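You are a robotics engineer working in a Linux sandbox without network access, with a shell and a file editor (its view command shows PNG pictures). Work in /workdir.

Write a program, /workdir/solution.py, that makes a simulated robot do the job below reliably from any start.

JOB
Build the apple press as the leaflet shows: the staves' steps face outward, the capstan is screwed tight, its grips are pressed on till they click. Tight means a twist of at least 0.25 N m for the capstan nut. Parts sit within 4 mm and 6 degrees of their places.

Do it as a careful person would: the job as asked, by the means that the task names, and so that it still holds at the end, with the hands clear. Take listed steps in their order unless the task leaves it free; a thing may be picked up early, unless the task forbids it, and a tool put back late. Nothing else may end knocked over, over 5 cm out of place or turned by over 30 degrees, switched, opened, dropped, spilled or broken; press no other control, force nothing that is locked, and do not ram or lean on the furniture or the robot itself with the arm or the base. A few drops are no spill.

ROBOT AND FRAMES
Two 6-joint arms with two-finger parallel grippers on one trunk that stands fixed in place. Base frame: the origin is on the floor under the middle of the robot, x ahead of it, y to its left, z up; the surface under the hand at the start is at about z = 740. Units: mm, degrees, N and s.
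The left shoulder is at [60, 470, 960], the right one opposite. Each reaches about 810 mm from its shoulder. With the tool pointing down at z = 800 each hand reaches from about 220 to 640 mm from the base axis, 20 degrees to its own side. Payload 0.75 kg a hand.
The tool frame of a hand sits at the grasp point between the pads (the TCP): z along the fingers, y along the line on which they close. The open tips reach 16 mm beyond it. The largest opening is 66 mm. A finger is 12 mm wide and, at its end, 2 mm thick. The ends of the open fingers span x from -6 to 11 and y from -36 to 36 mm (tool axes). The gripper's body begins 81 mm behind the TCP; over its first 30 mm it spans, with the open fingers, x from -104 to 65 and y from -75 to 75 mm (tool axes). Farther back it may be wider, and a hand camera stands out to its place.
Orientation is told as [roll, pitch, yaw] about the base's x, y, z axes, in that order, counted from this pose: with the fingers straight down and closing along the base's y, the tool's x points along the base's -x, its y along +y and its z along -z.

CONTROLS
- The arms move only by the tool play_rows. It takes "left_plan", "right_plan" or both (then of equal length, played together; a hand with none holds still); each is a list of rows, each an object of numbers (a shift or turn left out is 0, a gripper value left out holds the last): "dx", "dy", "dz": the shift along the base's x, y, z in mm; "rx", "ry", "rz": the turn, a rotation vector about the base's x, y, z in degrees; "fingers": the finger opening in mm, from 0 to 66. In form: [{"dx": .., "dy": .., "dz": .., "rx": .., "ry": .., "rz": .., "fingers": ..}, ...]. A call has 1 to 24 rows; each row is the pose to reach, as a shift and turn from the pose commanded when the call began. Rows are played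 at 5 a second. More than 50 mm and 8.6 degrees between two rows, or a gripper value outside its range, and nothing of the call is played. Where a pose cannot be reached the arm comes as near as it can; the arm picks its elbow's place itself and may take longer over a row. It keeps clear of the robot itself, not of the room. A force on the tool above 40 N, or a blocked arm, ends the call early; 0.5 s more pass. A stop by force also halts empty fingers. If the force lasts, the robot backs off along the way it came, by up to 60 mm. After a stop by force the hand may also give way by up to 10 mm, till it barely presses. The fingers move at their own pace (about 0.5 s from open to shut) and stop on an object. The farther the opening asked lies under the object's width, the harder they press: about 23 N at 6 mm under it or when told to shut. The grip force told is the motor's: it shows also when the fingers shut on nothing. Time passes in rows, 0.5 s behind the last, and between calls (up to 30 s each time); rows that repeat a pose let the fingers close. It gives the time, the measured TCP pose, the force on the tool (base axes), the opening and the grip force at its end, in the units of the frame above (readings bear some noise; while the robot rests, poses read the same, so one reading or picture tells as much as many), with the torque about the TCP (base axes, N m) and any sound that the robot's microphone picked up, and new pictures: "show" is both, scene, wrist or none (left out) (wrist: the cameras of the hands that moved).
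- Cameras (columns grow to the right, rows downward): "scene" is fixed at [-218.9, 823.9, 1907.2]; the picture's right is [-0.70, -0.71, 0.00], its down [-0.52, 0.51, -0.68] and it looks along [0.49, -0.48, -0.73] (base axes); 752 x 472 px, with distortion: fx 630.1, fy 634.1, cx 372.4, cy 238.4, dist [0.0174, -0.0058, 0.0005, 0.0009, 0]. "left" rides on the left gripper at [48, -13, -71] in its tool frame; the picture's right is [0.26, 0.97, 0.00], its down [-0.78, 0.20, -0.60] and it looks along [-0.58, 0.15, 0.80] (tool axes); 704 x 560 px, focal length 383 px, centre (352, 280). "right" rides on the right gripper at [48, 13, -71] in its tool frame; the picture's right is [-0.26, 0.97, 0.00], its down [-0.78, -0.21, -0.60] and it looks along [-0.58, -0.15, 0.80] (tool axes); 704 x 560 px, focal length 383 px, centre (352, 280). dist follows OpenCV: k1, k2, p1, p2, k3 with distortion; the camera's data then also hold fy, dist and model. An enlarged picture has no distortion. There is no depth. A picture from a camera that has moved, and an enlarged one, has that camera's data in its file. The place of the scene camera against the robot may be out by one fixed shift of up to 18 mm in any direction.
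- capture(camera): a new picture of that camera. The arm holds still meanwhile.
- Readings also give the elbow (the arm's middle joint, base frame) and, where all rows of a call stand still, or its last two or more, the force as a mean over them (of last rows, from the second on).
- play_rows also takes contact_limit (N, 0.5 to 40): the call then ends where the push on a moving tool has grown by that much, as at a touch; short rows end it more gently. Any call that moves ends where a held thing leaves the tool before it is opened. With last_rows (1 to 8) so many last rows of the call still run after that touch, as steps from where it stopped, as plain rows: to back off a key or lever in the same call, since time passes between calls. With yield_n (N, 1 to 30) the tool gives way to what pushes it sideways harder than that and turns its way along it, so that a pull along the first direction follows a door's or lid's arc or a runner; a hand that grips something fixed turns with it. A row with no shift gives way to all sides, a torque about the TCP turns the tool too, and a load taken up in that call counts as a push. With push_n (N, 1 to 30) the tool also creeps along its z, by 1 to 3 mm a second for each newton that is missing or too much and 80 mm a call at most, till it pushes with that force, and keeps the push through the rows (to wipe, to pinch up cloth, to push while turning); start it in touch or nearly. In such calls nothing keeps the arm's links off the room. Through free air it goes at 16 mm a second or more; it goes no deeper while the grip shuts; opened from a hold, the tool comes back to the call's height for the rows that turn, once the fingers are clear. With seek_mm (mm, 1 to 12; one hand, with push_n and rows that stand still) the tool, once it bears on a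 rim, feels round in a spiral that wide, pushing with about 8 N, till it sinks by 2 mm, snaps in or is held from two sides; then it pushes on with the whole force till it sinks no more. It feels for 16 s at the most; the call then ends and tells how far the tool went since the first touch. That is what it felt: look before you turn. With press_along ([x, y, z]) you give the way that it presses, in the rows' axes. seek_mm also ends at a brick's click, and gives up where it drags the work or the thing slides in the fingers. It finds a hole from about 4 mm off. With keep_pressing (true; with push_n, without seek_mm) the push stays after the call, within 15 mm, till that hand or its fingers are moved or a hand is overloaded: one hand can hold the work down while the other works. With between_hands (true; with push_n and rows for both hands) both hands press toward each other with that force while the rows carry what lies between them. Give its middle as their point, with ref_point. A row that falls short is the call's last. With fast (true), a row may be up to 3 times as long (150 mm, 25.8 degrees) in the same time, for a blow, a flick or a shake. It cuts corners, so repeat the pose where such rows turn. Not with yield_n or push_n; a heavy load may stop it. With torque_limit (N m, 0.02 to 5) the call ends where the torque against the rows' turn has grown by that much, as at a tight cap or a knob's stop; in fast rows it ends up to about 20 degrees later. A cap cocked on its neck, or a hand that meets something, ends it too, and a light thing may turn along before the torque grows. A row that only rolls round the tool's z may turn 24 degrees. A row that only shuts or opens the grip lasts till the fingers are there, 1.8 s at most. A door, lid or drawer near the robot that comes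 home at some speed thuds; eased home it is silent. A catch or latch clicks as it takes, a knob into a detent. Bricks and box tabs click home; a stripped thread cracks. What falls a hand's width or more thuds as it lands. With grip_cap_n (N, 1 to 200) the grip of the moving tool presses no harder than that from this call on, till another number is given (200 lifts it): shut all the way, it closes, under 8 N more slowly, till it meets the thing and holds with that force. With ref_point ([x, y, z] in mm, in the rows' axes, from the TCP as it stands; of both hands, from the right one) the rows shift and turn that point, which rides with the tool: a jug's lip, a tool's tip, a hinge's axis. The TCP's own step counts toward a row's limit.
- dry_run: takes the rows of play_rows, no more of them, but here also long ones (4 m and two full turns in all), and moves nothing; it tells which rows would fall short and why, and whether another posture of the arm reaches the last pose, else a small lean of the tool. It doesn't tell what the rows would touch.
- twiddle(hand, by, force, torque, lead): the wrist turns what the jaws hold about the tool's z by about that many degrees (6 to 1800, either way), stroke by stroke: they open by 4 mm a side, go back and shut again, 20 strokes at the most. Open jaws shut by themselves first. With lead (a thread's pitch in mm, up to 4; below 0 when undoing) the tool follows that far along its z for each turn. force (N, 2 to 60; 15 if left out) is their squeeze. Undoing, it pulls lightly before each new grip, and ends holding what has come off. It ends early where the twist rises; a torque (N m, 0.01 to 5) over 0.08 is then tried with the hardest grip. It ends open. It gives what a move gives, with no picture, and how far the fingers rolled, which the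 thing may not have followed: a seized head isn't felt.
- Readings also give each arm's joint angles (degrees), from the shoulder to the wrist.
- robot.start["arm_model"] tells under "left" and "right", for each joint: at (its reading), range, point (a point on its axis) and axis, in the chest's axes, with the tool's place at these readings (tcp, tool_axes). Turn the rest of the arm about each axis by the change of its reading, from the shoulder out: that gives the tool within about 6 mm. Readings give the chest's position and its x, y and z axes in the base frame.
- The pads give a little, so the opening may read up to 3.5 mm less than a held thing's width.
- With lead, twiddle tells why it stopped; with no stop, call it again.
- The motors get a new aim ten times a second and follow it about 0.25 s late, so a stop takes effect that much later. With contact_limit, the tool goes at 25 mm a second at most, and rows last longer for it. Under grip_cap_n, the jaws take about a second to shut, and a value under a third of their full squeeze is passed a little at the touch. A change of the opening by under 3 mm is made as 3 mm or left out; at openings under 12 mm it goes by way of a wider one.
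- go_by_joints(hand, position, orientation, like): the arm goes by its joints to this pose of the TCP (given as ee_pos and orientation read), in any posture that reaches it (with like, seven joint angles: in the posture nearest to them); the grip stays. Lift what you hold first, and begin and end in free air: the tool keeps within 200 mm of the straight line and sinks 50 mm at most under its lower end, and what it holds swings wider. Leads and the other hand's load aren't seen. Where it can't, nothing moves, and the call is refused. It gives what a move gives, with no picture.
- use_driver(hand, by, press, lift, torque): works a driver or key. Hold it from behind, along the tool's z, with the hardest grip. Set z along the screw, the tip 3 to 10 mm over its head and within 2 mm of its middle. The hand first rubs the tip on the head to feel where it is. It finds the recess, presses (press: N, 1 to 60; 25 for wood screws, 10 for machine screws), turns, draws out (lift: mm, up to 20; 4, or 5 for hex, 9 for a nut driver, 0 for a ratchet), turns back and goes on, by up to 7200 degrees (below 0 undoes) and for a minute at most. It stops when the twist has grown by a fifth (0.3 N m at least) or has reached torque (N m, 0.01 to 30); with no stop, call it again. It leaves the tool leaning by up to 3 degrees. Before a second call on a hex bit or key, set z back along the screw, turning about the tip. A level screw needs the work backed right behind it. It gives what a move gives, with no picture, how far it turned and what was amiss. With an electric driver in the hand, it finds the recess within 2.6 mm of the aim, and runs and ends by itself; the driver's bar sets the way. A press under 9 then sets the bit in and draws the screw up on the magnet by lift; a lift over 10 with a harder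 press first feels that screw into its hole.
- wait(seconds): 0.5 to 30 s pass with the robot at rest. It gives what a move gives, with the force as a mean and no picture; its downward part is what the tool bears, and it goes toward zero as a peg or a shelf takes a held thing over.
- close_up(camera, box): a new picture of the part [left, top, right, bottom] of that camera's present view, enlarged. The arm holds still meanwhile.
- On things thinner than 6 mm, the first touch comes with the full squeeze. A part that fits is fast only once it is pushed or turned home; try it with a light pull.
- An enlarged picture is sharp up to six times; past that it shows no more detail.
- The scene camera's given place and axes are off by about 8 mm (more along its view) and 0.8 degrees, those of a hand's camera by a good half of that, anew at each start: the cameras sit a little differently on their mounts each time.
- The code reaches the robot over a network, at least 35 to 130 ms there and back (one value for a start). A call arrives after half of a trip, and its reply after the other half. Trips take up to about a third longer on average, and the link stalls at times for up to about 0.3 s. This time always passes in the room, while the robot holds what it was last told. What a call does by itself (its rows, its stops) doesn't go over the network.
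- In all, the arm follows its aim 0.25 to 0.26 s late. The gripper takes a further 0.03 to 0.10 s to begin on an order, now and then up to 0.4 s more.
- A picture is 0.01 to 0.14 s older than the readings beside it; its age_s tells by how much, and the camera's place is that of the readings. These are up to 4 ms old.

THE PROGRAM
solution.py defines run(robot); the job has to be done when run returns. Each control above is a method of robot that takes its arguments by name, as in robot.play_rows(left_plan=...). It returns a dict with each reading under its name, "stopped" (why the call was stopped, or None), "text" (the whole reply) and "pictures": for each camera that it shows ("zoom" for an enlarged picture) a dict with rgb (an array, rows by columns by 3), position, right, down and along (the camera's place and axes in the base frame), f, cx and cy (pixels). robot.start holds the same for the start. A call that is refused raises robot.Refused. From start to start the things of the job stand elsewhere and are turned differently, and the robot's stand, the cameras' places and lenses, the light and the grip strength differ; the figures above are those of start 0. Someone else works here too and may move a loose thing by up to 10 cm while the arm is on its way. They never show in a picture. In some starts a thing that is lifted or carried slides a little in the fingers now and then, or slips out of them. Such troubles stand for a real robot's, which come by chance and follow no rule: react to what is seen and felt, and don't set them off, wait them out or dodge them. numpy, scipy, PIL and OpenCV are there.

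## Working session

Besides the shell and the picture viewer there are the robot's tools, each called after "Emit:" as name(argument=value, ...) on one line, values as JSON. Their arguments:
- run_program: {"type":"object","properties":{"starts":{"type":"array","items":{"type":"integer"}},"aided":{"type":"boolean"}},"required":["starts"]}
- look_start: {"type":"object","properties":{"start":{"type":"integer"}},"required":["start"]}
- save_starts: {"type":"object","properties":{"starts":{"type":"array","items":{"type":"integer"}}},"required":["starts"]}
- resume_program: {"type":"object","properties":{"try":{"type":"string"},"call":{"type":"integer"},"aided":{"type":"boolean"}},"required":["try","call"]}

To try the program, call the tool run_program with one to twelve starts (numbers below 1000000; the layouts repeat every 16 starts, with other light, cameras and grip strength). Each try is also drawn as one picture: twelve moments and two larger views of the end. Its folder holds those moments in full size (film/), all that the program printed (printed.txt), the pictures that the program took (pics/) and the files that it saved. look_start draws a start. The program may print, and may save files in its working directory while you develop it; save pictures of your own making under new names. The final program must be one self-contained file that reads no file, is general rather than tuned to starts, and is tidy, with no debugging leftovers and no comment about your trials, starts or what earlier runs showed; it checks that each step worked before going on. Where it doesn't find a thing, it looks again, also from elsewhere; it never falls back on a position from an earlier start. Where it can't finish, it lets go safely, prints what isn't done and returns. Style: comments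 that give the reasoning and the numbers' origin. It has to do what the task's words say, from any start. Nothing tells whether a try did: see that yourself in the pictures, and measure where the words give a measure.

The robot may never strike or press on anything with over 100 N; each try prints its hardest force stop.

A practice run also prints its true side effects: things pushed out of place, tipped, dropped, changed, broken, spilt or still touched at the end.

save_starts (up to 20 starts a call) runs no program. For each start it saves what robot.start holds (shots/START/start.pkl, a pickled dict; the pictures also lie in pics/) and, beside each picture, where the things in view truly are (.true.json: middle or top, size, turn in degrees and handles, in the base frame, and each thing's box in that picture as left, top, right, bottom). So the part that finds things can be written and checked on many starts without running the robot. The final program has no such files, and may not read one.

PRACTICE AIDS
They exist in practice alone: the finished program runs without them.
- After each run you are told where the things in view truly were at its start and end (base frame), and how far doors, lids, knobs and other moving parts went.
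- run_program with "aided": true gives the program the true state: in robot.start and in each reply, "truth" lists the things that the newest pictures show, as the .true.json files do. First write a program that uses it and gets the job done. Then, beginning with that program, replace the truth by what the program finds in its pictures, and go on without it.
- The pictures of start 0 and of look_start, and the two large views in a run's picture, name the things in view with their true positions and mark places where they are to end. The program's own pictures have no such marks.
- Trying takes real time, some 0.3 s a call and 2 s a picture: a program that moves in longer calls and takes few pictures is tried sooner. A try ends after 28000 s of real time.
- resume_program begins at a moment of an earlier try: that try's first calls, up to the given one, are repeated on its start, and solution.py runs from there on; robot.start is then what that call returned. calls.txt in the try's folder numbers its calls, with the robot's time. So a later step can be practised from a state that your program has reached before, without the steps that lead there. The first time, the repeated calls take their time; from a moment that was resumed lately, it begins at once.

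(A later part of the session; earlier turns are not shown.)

```bash
cd /workdir; ls; ls runs | tail -20; wc -l src/*
```

```text
__pycache__
dev
pics
runs
shots
solution.py
src
start0
tmp
040_start60
040_start63
041_start63
042_start49
042_start50
042_start52
042_start54
042_start55
042_start58
042_start61
042_start62
043_start13
044_start64
044_start67
044_start70
044_start72
044_start73
044_start75
044_start77
044_start79
   114 src/10_math.py
   113 src/20_mesh.py
    87 src/30_models.py
   126 src/35_kinds.py
   273 src/40_vision.py
    79 src/45_search.py
   174 src/47_hunt.py
   133 src/50_kin.py
   228 src/55_arm.py
   171 src/60_space.py
   388 src/70_cell.py
   211 src/75_planning.py
   304 src/80_handling.py
   321 src/90_job.py
  2722 total
```

```bash
cd /workdir; cat src/80_handling.py
```

```text
# ---------------------------------------------------------------- taking and setting down

def apart(kind, first, second):
    """How far any point of a part lies from where it would be at another pose."""
    return norm(place(first, kind.points) - place(second, kind.points)).max(-1)


class Handling(Planner):
    """Moves parts, and deals with those that have been moved or have slipped."""

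    def find(self, kind, every=False):
        """The loose parts of a kind. A lost one is looked for nearby; all over the table too, if no other is left or every one is wanted."""
        def known():
            return [part for part in self.loose if part.kind is kind]

        while self.missing()[kind] and kind in self.last_seen and self.search(kind, (110, 220)):
            pass
        while self.missing()[kind] and (every or not known()) and self.search(kind, (110, 300, 1000)):
            pass
        self.last_seen.pop(kind, None)
        if not known():
            raise Trouble(f"the {kind.name} isn't to be found")
        return known()

    def look_at(self, arm, kind, frame, tool, again=False):
        """A picture of a part from a little behind and above a tool pose, where the arm errs as it will there; again, from elsewhere."""
        back, up, side = RANDOM.uniform([0, 15, -25 - 35 * again], [100, 90, 25 + 35 * again], (150, 3)).T
        joints = arm.geometry.joints(shift(z=up) @ tool @ shift(0, side, -back))
        joints = joints[arm.allows(joints)]
        joints = joints[self.bodies[arm.hand].clearance(self.relief, joints, OPEN) > 10]
        if not len(joints):
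            joints = self.nearest(arm, vantage_points(arm, frame[:3, 3], (180, 320), (45, 90)))[None]
        upper = place(frame, kind.points[kind.normals @ frame[2, :3] > -0.1])
        seen = in_view(arm, joints, upper[::len(upper) // 60 + 1], self.relief).mean(1)
        away, fresh = (norm((arm.geometry.tool(joints) - other)[:, :3, 3]) for other in (tool, arm.tool))
        self.go(arm, joints[np.argmax(seen - away / 600 + again * fresh / 300 - 0.1 * arm.strain(joints))], OPEN)
        return self.shoot(arm)

    def approach(self, plan):
        """Come to just above the grasp, measuring the part from farther off and again from there."""
        arm, part, kind, planned = plan.arm, plan.part, plan.part.kind, plan.part.frame
        for again in (False, True):
            picture = self.look_at(arm, kind, planned, plan.tool, again)
            if fit := measure(kind, [picture.covered(self.things([part]))], planned, 3, 3, 0.15):
                part.frame = fit.frame
                self.remap()
                break
        else:
            self.lose(part)
        if self.observe([picture], part) or not fit or apart(kind, part.frame, planned) > 8:
            raise Trouble(f"things round the {kind.name} aren't where they were")
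        self.go(arm, arm.geometry.joints(raised(plan.tool, 30)), taking_gap(plan.width))
        fit = fit_shape(kind.shape, [self.shoot(arm).covered(self.things([part]))], part.frame,
                        resting_doubt(kind, part.frame, 1, 1))
        if fit.count > 40 and fit.share < 0.3:
            raise Trouble(f"the {kind.name} has moved")

    def pinch(self, plan):
        """Come down to the grasp and close on the part. If it isn't as wide as it should be, it doesn't lie as was thought."""
        arm, tool = plan.arm, plan.tool
        try:
            arm.slide(raised(tool, 8))
            arm.settle(raised(tool, 8), PAD, 1.2)
            arm.slide(tool, 3)
            arm.settle(tool, PAD, 1.0, 2)
            arm.set_fingers(0, 5)
            if not -4.5 < arm.gap - plan.width < 2.5:  # the pads give, so the gap reads up to 3.5 mm under the width
                raise Trouble(f"the {arm.hand} fingers closed to {arm.gap:.0f} mm, not {plan.width:.0f}")
        except Trouble:
            self.lose(plan.part)
            arm.set_fingers(taking_gap(plan.width))
            arm.slide(raised(tool, 25), free=False)
            raise

    def take(self, plan):
        arm, part = plan.arm, plan.part
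        self.approach(plan)
        self.pinch(plan)
        in_hand = inverse(arm.tool) @ part.frame
        arm.held, arm.pinched = Part(part.kind, shift(y=(plan.in_hand - in_hand)[1, 3]) @ in_hand), arm.gap  # the pads centre it
        self.loose.remove(part)
        self.remap()
        if part.kind is not STAVE or part.frame[2, 2] < 0.9:  # an upright stave may stand in a groove
            self.draw_out(arm)
        self.lift_clear(arm)
        if self.check_hold(arm) and norm(step_of(inverse(in_hand) @ arm.held.frame)[3:]) > 15 * DEG:
            raise Trouble(f"the {part.kind.name} has swung in the fingers")

    def draw_out(self, arm):
        """Move a part sideways that lies on the table under or close beside something, like the spout, on which it would catch."""
        moves = pose(position=(turn(2, np.arange(16) * np.pi / 8)[:, None] @ shift(np.arange(0, 71, 5), 0, 4))[..., :3, 3])
        points = place(moves @ arm.tool @ arm.held.frame, arm.held.kind.points)
        under, close = ((self.relief.height(points, layer) > points[..., 2] + 4).mean(-1) for layer in (0, 5))
        if close[0, 0] and points[..., 2].min() < self.table + 8:
            steps = close[:, 1:] + 0.002 * self.pose_costs(arm, moves[:, 1:] @ arm.tool, [arm.gap], 40, self.relief)
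            costs = np.where(close[:, 1:], np.inf, np.where(under[:, 1:] > under[0, 0], np.inf, steps).cumsum(1))
            if costs.min() < np.inf:
                goal = moves[:, 1:].reshape(-1, 4, 4)[costs.argmin()] @ arm.tool
                arm.rise(4, 2)
                arm.slide(goal, 4, free=False)

    def lift_clear(self, arm):
        """Go straight up till the held part is out of whatever it stood in or on."""
        heights = np.arange(35, 140, 10)
        points = place(shift(z=heights) @ arm.tool @ arm.held.frame, arm.held.kind.points)
        arm.rise(heights[np.argmax(self.relief.clearance(points).min(1) > 2)], 6)

    def check_hold(self, arm):
        """Measure how the part sits in the fingers. Gives the picture with the part covered, or None if it can't be made out."""
        held = arm.held
        if held.kind is STAVE and arm.pinched - 2.5 > arm.gap > 1:
            # Seen from its end, a stave hardly shows a slide; but the fingers have passed from its body to its thin top.
            arm.pinched, held.frame = arm.gap, held.frame @ shift(z=-17)
            raise Trouble("the stave has slid down in the fingers")
        picture = self.shoot(arm)
        tool = picture.frame @ inverse(self.calibration.mount(arm.hand))
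        # The pads fix the part along their line; it may shift between them and swing about that line.
        lever = np.eye(6)
        lever[:3, 3:] = np.cross(np.eye(3), held.frame[:3, 3] - PAD).T
        for slide, swing in ((1.5, 2.5), (5, 12), (7, 35)):
            doubt = respread(lever @ spread(slide, 0.6, slide, 1.5, swing, 1.5) @ lever.T, held.frame)
            fit = fit_shape(held.kind.shape, [picture.covered(self.things())], tool @ held.frame, doubt)
            if fit.share > 0.5:
                held.frame = inverse(tool) @ fit.frame
                return picture.covered([(held.kind.shape, fit.frame)])
        return None

    def sight_support(self, arm, picture, support):
        """Measure what the held part goes on in the same picture as the part, so that the arm's errors drop out."""
        if support is None:
            self.sight_base(picture.covered(self.things()[1:]), self.base, self.calibration.base_doubt(arm.hand, arm.readings))
        else:
            self.refit(support, picture, spread(2, 2, 2, 1, 1, 2.5))

    def refit(self, part, picture, doubt):
        """Measure a part on the press anew; says whether it was seen."""
        fit = fit_shape(part.kind.shape, [picture.covered(self.things([part]))], self.base @ part.frame, doubt)
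        if fit.share < 0.47 or fit.count < 30:
            return False
        change = inverse(self.base) @ fit.frame @ inverse(part.frame)
        for moved in [part] + self.placed(GRIP) * (part.kind is NUT):  # the grips ride on the nut
            moved.frame = change @ moved.frame
        for slot, stave in product(SLOTS, self.placed(STAVE) * (part.kind is HOOP)):  # and the staves' tops go with the hoop
            if apart(STAVE, slot, stave.frame) < 20:
                stave.frame = nudge(np.r_[slot[:3, 3], np.cross(UP, part.frame[:3, 3]) / STAVE_TOP]) @ pose(slot[:3, :3])
        self.remap()
        return True

    def insert(self, plan, seats, entry, rest, support=None):
        """Lower the held part to rest mm above one of its seats, and give that seat in the base's frame.

        Seats are given on the support, or else on the base. Entry is the height over a seat at which the part first engages.
        """
        arm, held = plan.arm, plan.arm.held

        def goals():
            return self.base @ (np.eye(4) if support is None else support.frame) @ seats

        def tool_at(rise, offset=(0, 0)):
            return shift(*offset, rise) @ goals()[chosen] @ inverse(held.frame)

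        chosen = apart(held.kind, goals(), plan.goal).argmin()
        self.go(arm, arm.geometry.joints(tool_at(entry + 18)))
        # A picture tells least about distance, so further tries go along the line of sight first.
        sight = unit((arm.tool @ held.frame - arm.tool @ arm.geometry.mount)[:2, 3])
        for along, across in ((0, 0), (0, 0), (2, 0), (-2, 0), (0, 2), (0, -2), (4, 0), (-4, 0)):
            offset = along * sight + across * sight[::-1] * [1, -1]
            for _ in range(3):
                before = tool_at(0)
                if not (picture := self.check_hold(arm)):
                    raise Trouble(f"the {held.kind.name} can't be made out in the fingers")
                self.sight_support(arm, picture, support)
                if apart(held.kind, held.frame, plan.in_hand) > 6:
                    if (goal := self.easiest(arm, shift(z=rest) @ goals(), entry + 10)) is None:
                        raise Trouble(f"the {held.kind.name} sits too badly in the fingers")
                    chosen = apart(held.kind, goals(), goal).argmin()
                if apart(held.kind, tool_at(0) @ held.frame, before @ held.frame) < 4:
                    break
                self.go(arm, arm.geometry.joints(tool_at(entry + 14)))
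            arm.slide(tool_at(entry + 5, offset), 4)
            arm.settle(tool_at(entry + 5, offset), held.frame[:3, 3])
            arm.slide(tool_at(max(entry - 9, rest), offset), 2, free=False)
            if (arm.tool @ held.frame - goals()[chosen])[2, 3] < entry - 4:
                arm.slide(tool_at(rest), 5, free=False)
                return inverse(self.base) @ goals()[chosen]
            arm.slide(tool_at(entry + 14), 4, free=False)
        raise Trouble(f"the {held.kind.name} doesn't go in")

    def lay_down(self, arm, spot):
        """Set the held part on the table."""
        held = arm.held
        self.go(arm, arm.geometry.joints(shift(z=25) @ spot @ inverse(held.frame)))
        with suppress(Trouble):
            self.check_hold(arm)
        tool = spot @ inverse(held.frame)
        arm.slide(shift(z=6) @ tool, 5)
        arm.settle(shift(z=6) @ tool, held.frame[:3, 3], 2.0)
        arm.slide(shift(z=-3) @ tool, 1.5, free=False)
        spot = pose(spot[:3, :3], np.r_[(arm.tool @ held.frame)[:2, 3], spot[2, 3]])
        self.release(arm, self.loose, spot, 40)

    def release(self, arm, parts, frame, rise):
        """Let go of the held part, which then is one of these parts and at this pose."""
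        arm.set_fingers(leaving_gap(arm.gap + 1), 4)
        parts.append(Part(arm.held.kind, frame))
        arm.held = None
        self.remap()
        arm.rise(rise)

    def put_aside(self, arm):
        """Set the held part on a free spot: in its usual way of lying, or in another, or else at whatever slant the hand can manage."""
        kind, spots = arm.held.kind, self.free_spots(arm.held.kind, arm)
        level = (spots[:, None] @ kind.likes).reshape(-1, 4, 4)
        usual = angle_between(level[:, 2, :3], kind.rests[0, 2, :3]) < 0.1
        hanging = pose((shut_hands()[::7] @ arm.held.frame)[:, :3, :3]) @ shift(*-kind.shape.middle)
        hanging = shift(z=-place(hanging, kind.points)[..., 2].min(1)) @ hanging
        floors = shift(*np.unique(place(spots, kind.shape.middle[None])[:, 0, :2].round(-1), axis=0).T, self.table)
        for goals in (level[usual], level[~usual], (floors[:, None] @ hanging).reshape(-1, 4, 4)):
            if (goal := self.easiest(arm, goals, 30)) is not None:
                self.lay_down(arm, goal)
                if not kind.is_level(goal):  # it topples
                    self.lose(self.loose[-1])
                return
        raise Trouble(f"the {kind.name} can't be set down anywhere")

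    def recover(self):
        """After a trouble, leave the hands empty and in free air."""
        for arm in (arm for arm in self.arms.values() if arm.hand not in self.away):
            if arm.held:
                arm.set_fingers(0)
                if arm.gap < 1:
                    self.last_seen[arm.held.kind] = arm.tool @ arm.held.frame
                    arm.held = None
            if arm.held:
                self.lift_clear(arm)
                self.put_aside(arm)
            elif self.bodies[arm.hand].clearance(self.relief, arm.joints[None], arm.gap)[0] < 15:
                arm.rise(40)

    def shove(self, parts):
        """Make the best push that there is for any of these parts. A stave that serves for it is stood back in its place."""
        plan = cheapest(map(self.plan_shove, parts))
        if plan is None:
            raise Trouble(f"no hand can get at the {parts[0].kind.name}")
        arm, part, tool = plan.arm, plan.part, plan.start
        if plan.grasp:
            self.take(plan.grasp)
            self.go(arm, arm.geometry.joints(shift(z=45) @ plan.start @ inverse(arm.held.frame)))
            self.check_hold(arm)
            tool = plan.start @ inverse(arm.held.frame)
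        else:
            self.go(arm, arm.geometry.joints(shift(z=40) @ tool), 0)
        arm.slide(tool, 5)
        arm.settle(tool, TIP, 2.0, 2)
        part.frame = plan.travel @ part.frame
        self.lose(part)
        arm.slide(plan.travel @ tool, 4, free=False)
        arm.slide(shift(*-8 * unit(plan.travel[:3, 3])) @ arm.tool, 4, free=False)
        arm.rise(45)
        if plan.grasp:
            home = inverse(self.base) @ plan.grasp.part.frame
            self.release(arm, self.loose, self.base @ self.insert(plan.grasp, home[None], RACK_TOP - RACK_PLACES[0, 2, 3], 0), 40)

    def bring(self, kind, seats, entry, rest, finish, support=None):
        """Take a part of a kind to one of its seats, by way of pushes and spots on the table if need be, and finish it there."""
        for _ in range(6):
            parts, goals = self.find(kind), self.base @ (np.eye(4) if support is None else support.frame) @ seats
            for part in parts:
                if kind.astray(part.frame, goals).min() < 4:  # it fell into its place
                    self.loose.remove(part)
                    self.built.append(Part(kind, inverse(self.base) @ goals[apart(kind, part.frame, goals).argmin()]))
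                    return
            plan = self.plan(parts, shift(z=rest + 1) @ goals, entry - rest + 18)
            if plan is None:
                self.shove(parts)
                continue
            self.take(plan)
            if plan.final:
                finish(plan.arm, self.insert(plan, seats, entry, rest, support))
                return
            self.lay_down(plan.arm, plan.goal)
        raise Trouble(f"no grasp gets the {kind.name} to its place")

    def bring_forward(self, coming):
        """Move one of the parts that the press would shut in, and say whether there was any.

        For each kind, coming gives what will stand on the press when its turn comes.
        """
        def shut_in(part):
            later = self.relief_of(self.things([other for other in self.loose if other is not part]) + coming[part.kind])
            return min(self.take_costs(arm, part, later).min() for arm in self.arms.values()) > 4.5

        parts = [part for kind in coming for part in self.find(kind, every=True) if shut_in(part)]
        for part in parts:
            takes = {(arm, part): self.take_costs(arm, part, self.relief) for arm in self.arms.values()}
            if plan := self.plan_relay(takes, {arm: np.zeros((1, len(part.kind.grasps[1]))) for arm in self.arms.values()}):
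                self.take(plan)
                self.lay_down(plan.arm, plan.goal)
                return True
        if parts:
            self.shove(parts)
        return bool(parts)
```

```bash
cd /workdir; cat src/90_job.py
```

```text
# ---------------------------------------------------------------- the job

SLOTS = turn(2, np.arange(8) * 45 * DEG) @ shift(SLOT_RADIUS)
NUT_START, NUT_SEAT, PITCH = 114.0, 102.7, 1.8  # on the spindle's cone, on the collar, and per turn
CRANK_RADIUS = 47.0  # between the nut's hub and the staves
TWIST = 600.0  # N mm: over twice what is asked, since it is known only to about a quarter
PATIENCE = 14  # troubles in one step, before the job is given up


class Job(Handling):
    def __init__(self, robot):
        super().__init__(robot)
        self.within_reach = self.tight = self.tried = self.centred = False
        self.clicked = 0

    def todo(self):
        """The steps that remain, in the leaflet's order, each with its name."""
        lacking = Counter(PARTS) - Counter(part.kind for part in self.built)
        steps = [(self.rack is None, "look over the table", self.prepare),
                 (not self.within_reach, "bring the parts within reach", self.bring_within_reach),
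                 *[(lacking[kind], f"put the {kind.name} on the spindle", partial(self.stack, kind))
                   for kind in (STRAINER, BOARD, SPACER, COLLAR)],
                 (lacking[STAVE], "stand a stave in a slot", self.stand_stave),
                 (lacking[HOOP], "put the hoop on the staves", self.put_hoop),
                 (lacking[NUT], "put the capstan nut on the spindle", self.put_nut),
                 (not self.tight, "screw the capstan nut tight", self.screw_down),
                 (len(self.placed(GRIP)) - self.clicked, "press the grip on till it clicks", self.press_grip),
                 (lacking[GRIP], "put a grip on the capstan", self.put_grip),
                 (not self.tried, "try the nut with the grips on", self.try_nut),
                 (not self.centred, "centre the basket", self.centre_basket)]
        return [(name, step) for count, name, step in steps for _ in range(count)]

    def work(self):
        """Always take the first step that isn't done, so that what has come undone is made good."""
        troubles, upset = Counter(), False
        while (todo := self.todo()) and troubles[len(todo)] < PATIENCE:
            (name, step), self.setbacks = todo[0], troubles[len(todo)]
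            try:
                if upset:
                    self.recover()
                upset = False
                step()
            except (Trouble, self.robot.Refused) as trouble:
                print(f"Trying to {name}: {trouble}.")
                troubles[len(todo)] += 1
                upset = True
        self.stand_clear()
        print("Not done: " + "; ".join(name for name, _ in todo) + "." if todo else "The press is built.")

    def stand_clear(self):
        """Set down what is held and take the hands away. A part that can't be set down stays held, since it would fall."""
        for _ in range(4):
            try:
                self.recover()
                for arm in self.arms.values():
                    self.withdraw(arm)
                return
            except (Trouble, self.robot.Refused) as trouble:
                print(f"Trying to take the hands away: {trouble}.")

    @property
    def nearer_arm(self):
        return min(self.arms.values(), key=lambda arm: norm(arm.geometry.shoulder - self.base[:3, 3]))

    def prepare(self):
        self.find_base()
        for arm in sorted(self.arms.values(), key=lambda arm: norm(arm.geometry.shoulder - self.base[:3, 3])):
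            self.calibrate(arm)
        self.survey()

    def bring_within_reach(self):
        """Parts behind the press can be got at only while it is low."""
        stack = [(BOARD.shape, self.base @ shift(z=14)), (SPACER.shape, self.base @ shift(z=68))]
        basket = stack + [(STAVE.shape, self.base @ slot) for slot in SLOTS]
        coming = {**dict.fromkeys((STRAINER, BOARD, SPACER, COLLAR), stack), **dict.fromkeys((HOOP, NUT, GRIP), basket)}
        for _ in range(8 - self.setbacks):  # what can't be moved now gets another chance when its turn comes
            if not self.bring_forward(coming):
                break
        self.within_reach = True

    def leave(self, arm, seat, rise):
        """Let go of a part over its seat and see that it has got there, the right way round."""
        tool, kind = arm.tool, arm.held.kind
        try:
            self.release(arm, self.built, seat, rise)
            part, pictures = self.built[-1], [self.shoot(arm)]
            doubt = spread(1.5, 1.5, 3, 1.5, 1.5, 0.1 if kind.sides == ROUND else 5 if kind is NUT else 1.5)
            while not self.refit(part, pictures[-1], doubt) or self.flipped(part, pictures):
                if len(pictures) == 3:
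                    raise Trouble(f"the {kind.name} isn't seen in its place")
                pictures.append(self.look_at(arm, kind, self.base @ seat, tool, True))
            if kind is NUT:  # it may sit at any turn
                seat = seat @ turn(2, yaw_of(inverse(seat) @ part.frame))
            # A grip rests a little higher till it is pressed on.
            if kind.astray(part.frame, seat) > (7 if kind is GRIP else 4):
                raise Trouble(f"the {kind.name} doesn't sit in its place")
            part.frame = seat
            self.remap()
        except Trouble:
            if not arm.held:
                self.lose(self.built[-1])
            raise

    def flipped(self, part, pictures):
        fits = flip_fits(part.kind, [picture.covered(self.things([part])) for picture in pictures], self.base @ part.frame)
        return max(fit.surplus for fit in fits) > fits[0].surplus + CLEAR_LEAD

    def stack(self, kind):
        level = max((place(part.frame, part.kind.points)[:, 2].max() for part in self.built), default=0.0)
        entry = SPINDLE_TOP - level
        self.bring(kind, shift(z=level) @ kind.likes, entry, 2, partial(self.leave, rise=entry + 18))

    def stand_stave(self):
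        """Fill the slot that would be hardest to get at with all the others filled."""
        empty = [slot for slot in SLOTS if all(apart(STAVE, slot, part.frame) > 20 for part in self.placed(STAVE))]

        def hardship(slot):
            relief = self.relief_of(self.things() + [(STAVE.shape, self.base @ other) for other in empty if other is not slot])
            return sum(min(self.leave_costs(arm, STAVE, self.base @ slot[None], 36, relief).min(), 6) for arm in self.arms.values())

        self.bring(STAVE, max(empty, key=hardship)[None], SLOT_TOP, 1, partial(self.leave, rise=36))

    def put_hoop(self):
        """The inner finger has no room beside a stave, so the hoop is let go half way down their tops."""
        self.bring(HOOP, shift(z=STAVE_STEP) @ HOOP.likes, STAVE_TOP - STAVE_STEP, 10, partial(self.leave, rise=34))

    def put_nut(self):
        seats = shift(z=NUT_START) @ turn(2, np.arange(ROUND) * 2 * np.pi / ROUND)
        self.bring(NUT, seats, SPINDLE_TOP - NUT_START, -4, partial(self.leave, rise=35))

    # ---- the capstan nut

    def screw_down(self):
        """Push the bar round with a shut hand, half a turn a stroke, along the side on which the hand moves away from its shoulder.

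        The hand leans back, so on the other side the finger's shank would meet the bar first.
        """
        nut, centre, arm = self.placed(NUT)[0], self.base[:3, 3], self.nearer_arm
        outward = shift(*centre) @ turn(2, np.arctan2(*(centre - arm.geometry.shoulder)[1::-1]))

        def tools(angles, level, lean):
            spots = shift(CRANK_RADIUS * np.cos(angles), CRANK_RADIUS * np.sin(angles), level)
            return outward @ spots @ TOOL_DOWN @ turn(1, -lean) @ shift(*-TIP)

        lean = next((lean for lean in np.arange(20, 50, 5) * DEG
                     if arm.strain(arm.geometry.joints(tools(0.0, NUT_START + 48, lean))) < 1.0), 50 * DEG)
        if self.setbacks:
            self.sight_nut(arm)
        for _ in range(30):
            level = nut.frame[2, 3]
            # The finger comes down 28 degrees behind the bar and leaves it some 30 degrees past straight ahead.
            first = (yaw_of(inverse(outward) @ self.base @ nut.frame) + 10 * DEG) % np.pi + 18 * DEG
            self.go(arm, arm.geometry.joints(tools(first, level + 45, lean)), 0)
            arm.slide(tools(first, level + 8, lean), 6)
            arm.settle(tools(first, level + 8, lean), TIP, 2.0, 2)
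            if level > NUT_SEAT + 2.2:
                arc = np.linspace(first, -5 * DEG, int(first / (6 * DEG)) + 2)[1:]
                arm.follow(arm.geometry.joints(tools(arc, level + 8, lean)), free=False)
                tight = False
            else:
                tight = self.wind(arm, TIP, first + 5 * DEG, 14 * DEG)
            last = np.arctan2(*place(inverse(outward) @ arm.tool, TIP[None])[0, 1::-1]) % (2 * np.pi)
            arm.slide(tools(last + 12 * DEG, level + 8, lean), 4, free=False)
            arm.rise(40)
            turned = wrap(last - first + np.pi / 2) - np.pi / 2
            nut.frame = (shift(z=level + PITCH * turned / (2 * np.pi))
                         @ turn(2, yaw_of(inverse(self.base) @ outward) + last - (15 if tight else 27) * DEG))
            self.remap()
            self.sight_nut(arm, self.shoot(arm))
            if tight:
                self.tight = True
                return
        raise Trouble("the capstan nut doesn't get tight")

    def sight_nut(self, arm, picture=None):
        """Measure how far the nut has been turned; if it isn't where it was thought to be, from elsewhere and at any turn."""
        nut = self.placed(NUT)[0]
        if picture and self.refit(nut, picture, spread(0.5, 0.5, 2, 1, 1, 10)):
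            return
        for _ in range(3):
            self.go(arm, self.nearest(arm, vantage_points(arm, place(self.base, nut.middle[None]), (200, 300), (45, 80))), OPEN)
            if self.refit(nut, self.shoot(arm), spread(0.7, 0.7, 3, 1.5, 1.5, 45)):
                return
        if nut.frame[2, 3] > NUT_START - 2 * PITCH:  # any lower, the thread holds it
            self.lose(nut)
        raise Trouble("the capstan nut isn't seen on the spindle")

    def wind(self, arm, point, sweep, ahead):
        """Carry a point of the tool clockwise round the spindle by steps, feeling the twist; says whether the nut got tight.

        The bar lies ahead of the point by an angle. Each step is sized to add what force is still wanted.
        """
        start, force = arm.tool, 0.0
        spoke = (place(start, point[None])[0] - self.base[:3, 3]) * [1, 1, 0]
        lever, angle = norm(spoke) * np.cos(ahead), 0.0
        try:
            for _ in range(60):
                now = place(arm.tool, point[None])[0] - self.base[:3, 3]
                angle += wrap(np.arctan2(spoke[1], spoke[0]) - np.arctan2(now[1], now[0]) - angle)
                if angle > sweep or force * lever > TWIST:
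                    break
                normal = np.cross(turn(2, -angle - ahead)[:3, :3] @ unit(spoke), UP)
                levers = normal @ arm.levers(point)
                lag = levers / arm.STIFFNESS
                step = min(0.6 * (TWIST / lever - force) * 1000 * (lag @ levers) / lever + 2 * DEG, 10 * DEG)
                aim = arm.geometry.joints(shift(*(turn(2, -angle - step)[:3, :3] @ spoke - spoke)) @ start) + force * lag
                arm.follow(aim[None], free=False)
                force = max(normal @ arm.felt(point, aim), 0)
        except Stopped:
            return force * lever > TWIST / 2
        arm.push(point, np.zeros(3))
        return force * lever > TWIST

    def put_grip(self):
        """The fingers slip at about 18 N, less than a grip may need, so it is set on its pin and pressed from above."""
        nut = self.placed(NUT)[0]
        pins = [pin for pin in shift(np.array([PIN_RADIUS, -PIN_RADIUS]), 0, BAR_TOP)
                if all(norm((nut.frame @ pin - grip.frame)[:3, 3]) > 20 for grip in self.placed(GRIP))]
        self.heard.clear()
        self.bring(GRIP, np.concatenate([pin @ GRIP.likes for pin in pins]), PIN_TOP - BAR_TOP, 0, partial(self.leave, rise=35), nut)

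    def press_grip(self):
        """Press straight down on the grip with the lower corner of a shut hand, harder and harder till it snaps."""
        grip = self.placed(GRIP)[-1]
        if "snap" not in self.heard:
            spot = place(self.base @ grip.frame, np.array([[0, 0, GRIP_TOP + 8]]))
            arm, corner, _ = self.poise(spot, lambda leans: TIP - np.outer(np.sign(leans), [6, 0, 0]), lambda arm: np.zeros(1))
            with suppress(Stopped):
                arm.slide(shift(z=-9) @ arm.tool, 2, free=False)
                for force in range(8, 45, 6):
                    if "snap" not in self.heard:
                        arm.push(corner, -force * UP)
            arm.rise(30)
            if "snap" not in self.heard:
                self.sight_nut(arm)
                if not self.refit(grip, self.look_at(arm, GRIP, self.base @ grip.frame, arm.tool), spread(2.5, 2.5, 2, 2, 2, 0.1)):
                    self.lose(grip)
                raise Trouble("the grip doesn't click")
        self.clicked += 1

    def poise(self, spots, points, cost):
        """Bring a point of a shut hand to one of these spots, from above, in the least awkward way; gives the arm, the point and which spot.

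        The point may depend on the hand's lean; the cost is a further one, per arm and spot.
        """
        leans = np.tile(LEANS, ROUND)
        points = points(leans)
        tools = shift(*spots.T)[:, None] @ shut_hands() @ shift(*(TIP - points).T)
        costs = {arm: self.pose_costs(arm, tools, [0], 30, self.relief) + abs(leans) + cost(arm)[:, None] for arm in self.arms.values()}
        arm = min(costs, key=lambda arm: costs[arm].min())
        if costs[arm].min() == np.inf:
            raise Trouble("no hand can get there")
        spot, way = np.unravel_index(costs[arm].argmin(), tools.shape[:2])
        self.go(arm, arm.geometry.joints(shift(z=30) @ tools[spot, way]), 0)
        arm.slide(tools[spot, way], 5)
        arm.settle(tools[spot, way], points[way], 1.0)
        return arm, points[way], spot

    def try_nut(self):
        """Pressing the grips on can ease the nut, so push one of them round till it is tight again."""
        if self.setbacks:
            self.sight_nut(self.nearer_arm)
        frame = self.base @ self.placed(NUT)[0].frame
        spots = place(frame @ NUT.likes @ turn(2, 24 * DEG), np.array([[PIN_RADIUS, 0, BAR_TOP + 14]]))[:, 0]
        spokes = unit(spots - frame[:3, 3])
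        # A push across the arm's reach is the one that is felt best.
        arm, _, _ = self.poise(spots, lambda leans: np.tile(TIP, (len(leans), 1)),
                               lambda arm: 1 - abs(spokes @ unit(frame[:3, 3] - arm.geometry.shoulder)))
        start = arm.tool
        tight = self.wind(arm, TIP, 35 * DEG, 8 * DEG)
        arm.slide(start, 4, free=False)
        arm.rise(40)
        if not tight:
            raise Trouble("the capstan nut doesn't get tight")
        self.tried = True

    # ---- the basket

    def centre_basket(self):
        """The staves can lean in their slots, so that a touch may leave the hoop 7 mm off centre. Push it back, watching it."""
        hoop = self.placed(HOOP)[0]
        for _ in range(6):
            self.sight_hoop(hoop)
            if norm(hoop.frame[:2, 3]) < 2.2:
                self.centred = True
                return
            # The push goes on the outside of the hoop, or on the inside of a stave across from there.
            sides = [self.base @ hoop.frame @ like for like in HOOP.likes if (hoop.frame @ like)[:2, 0] @ unit(hoop.frame[:2, 3]) > 0.7]
            spots = np.concatenate([place(side, np.array([[85.0, 0, 4], [-48, 0, 4]])) for side in sides])
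            arm, _, spot = self.poise(spots, lambda leans: np.tile(TIP, (len(leans), 1)), lambda arm: np.zeros(1))
            start, way = arm.tool, -sides[spot // 2][:3, 0]
            wanted = -self.base[:3, :3] @ hoop.frame[:3, 3] @ way
            self.refit(hoop, self.shoot(arm), spread(2, 2, 1, 1, 1, 2))
            before = self.base @ hoop.frame
            for travel in np.arange(1.5, 13 + wanted, 1.5):
                arm.slide(shift(*travel * way) @ start, 2, free=False)
                self.refit(hoop, self.shoot(arm), spread(1.5, 1.5, 0.5, 0.5, 0.5, 1))
                if (self.base @ hoop.frame - before)[:3, 3] @ way > wanted - 1:
                    break
            arm.slide(start, 4, free=False)
            arm.rise(40)
        raise Trouble("the hoop doesn't stay centred")

    def sight_hoop(self, hoop):
        """Measure the hoop against the base in one picture from high above."""
        arm = self.nearer_arm
        rim = place(self.base @ hoop.frame @ HOOP.likes, np.array([[72.0, 0, 16]]))[:, 0]
        for _ in range(3):
            joints = vantage_points(arm, rim.mean(0), (190, 300), (50, 90), 12000)
            self.go(arm, self.nearest(arm, joints[in_view(arm, joints, rim).all(1)]), OPEN)
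            picture = self.shoot(arm)
            self.sight_support(arm, picture, None)
            if self.refit(hoop, self.picture(*self.shots[-1]), spread(4, 4, 1, 1, 1, 3)):
                return
        raise Trouble("the hoop isn't seen in its place")


def run(robot):
    Job(robot).work()
```

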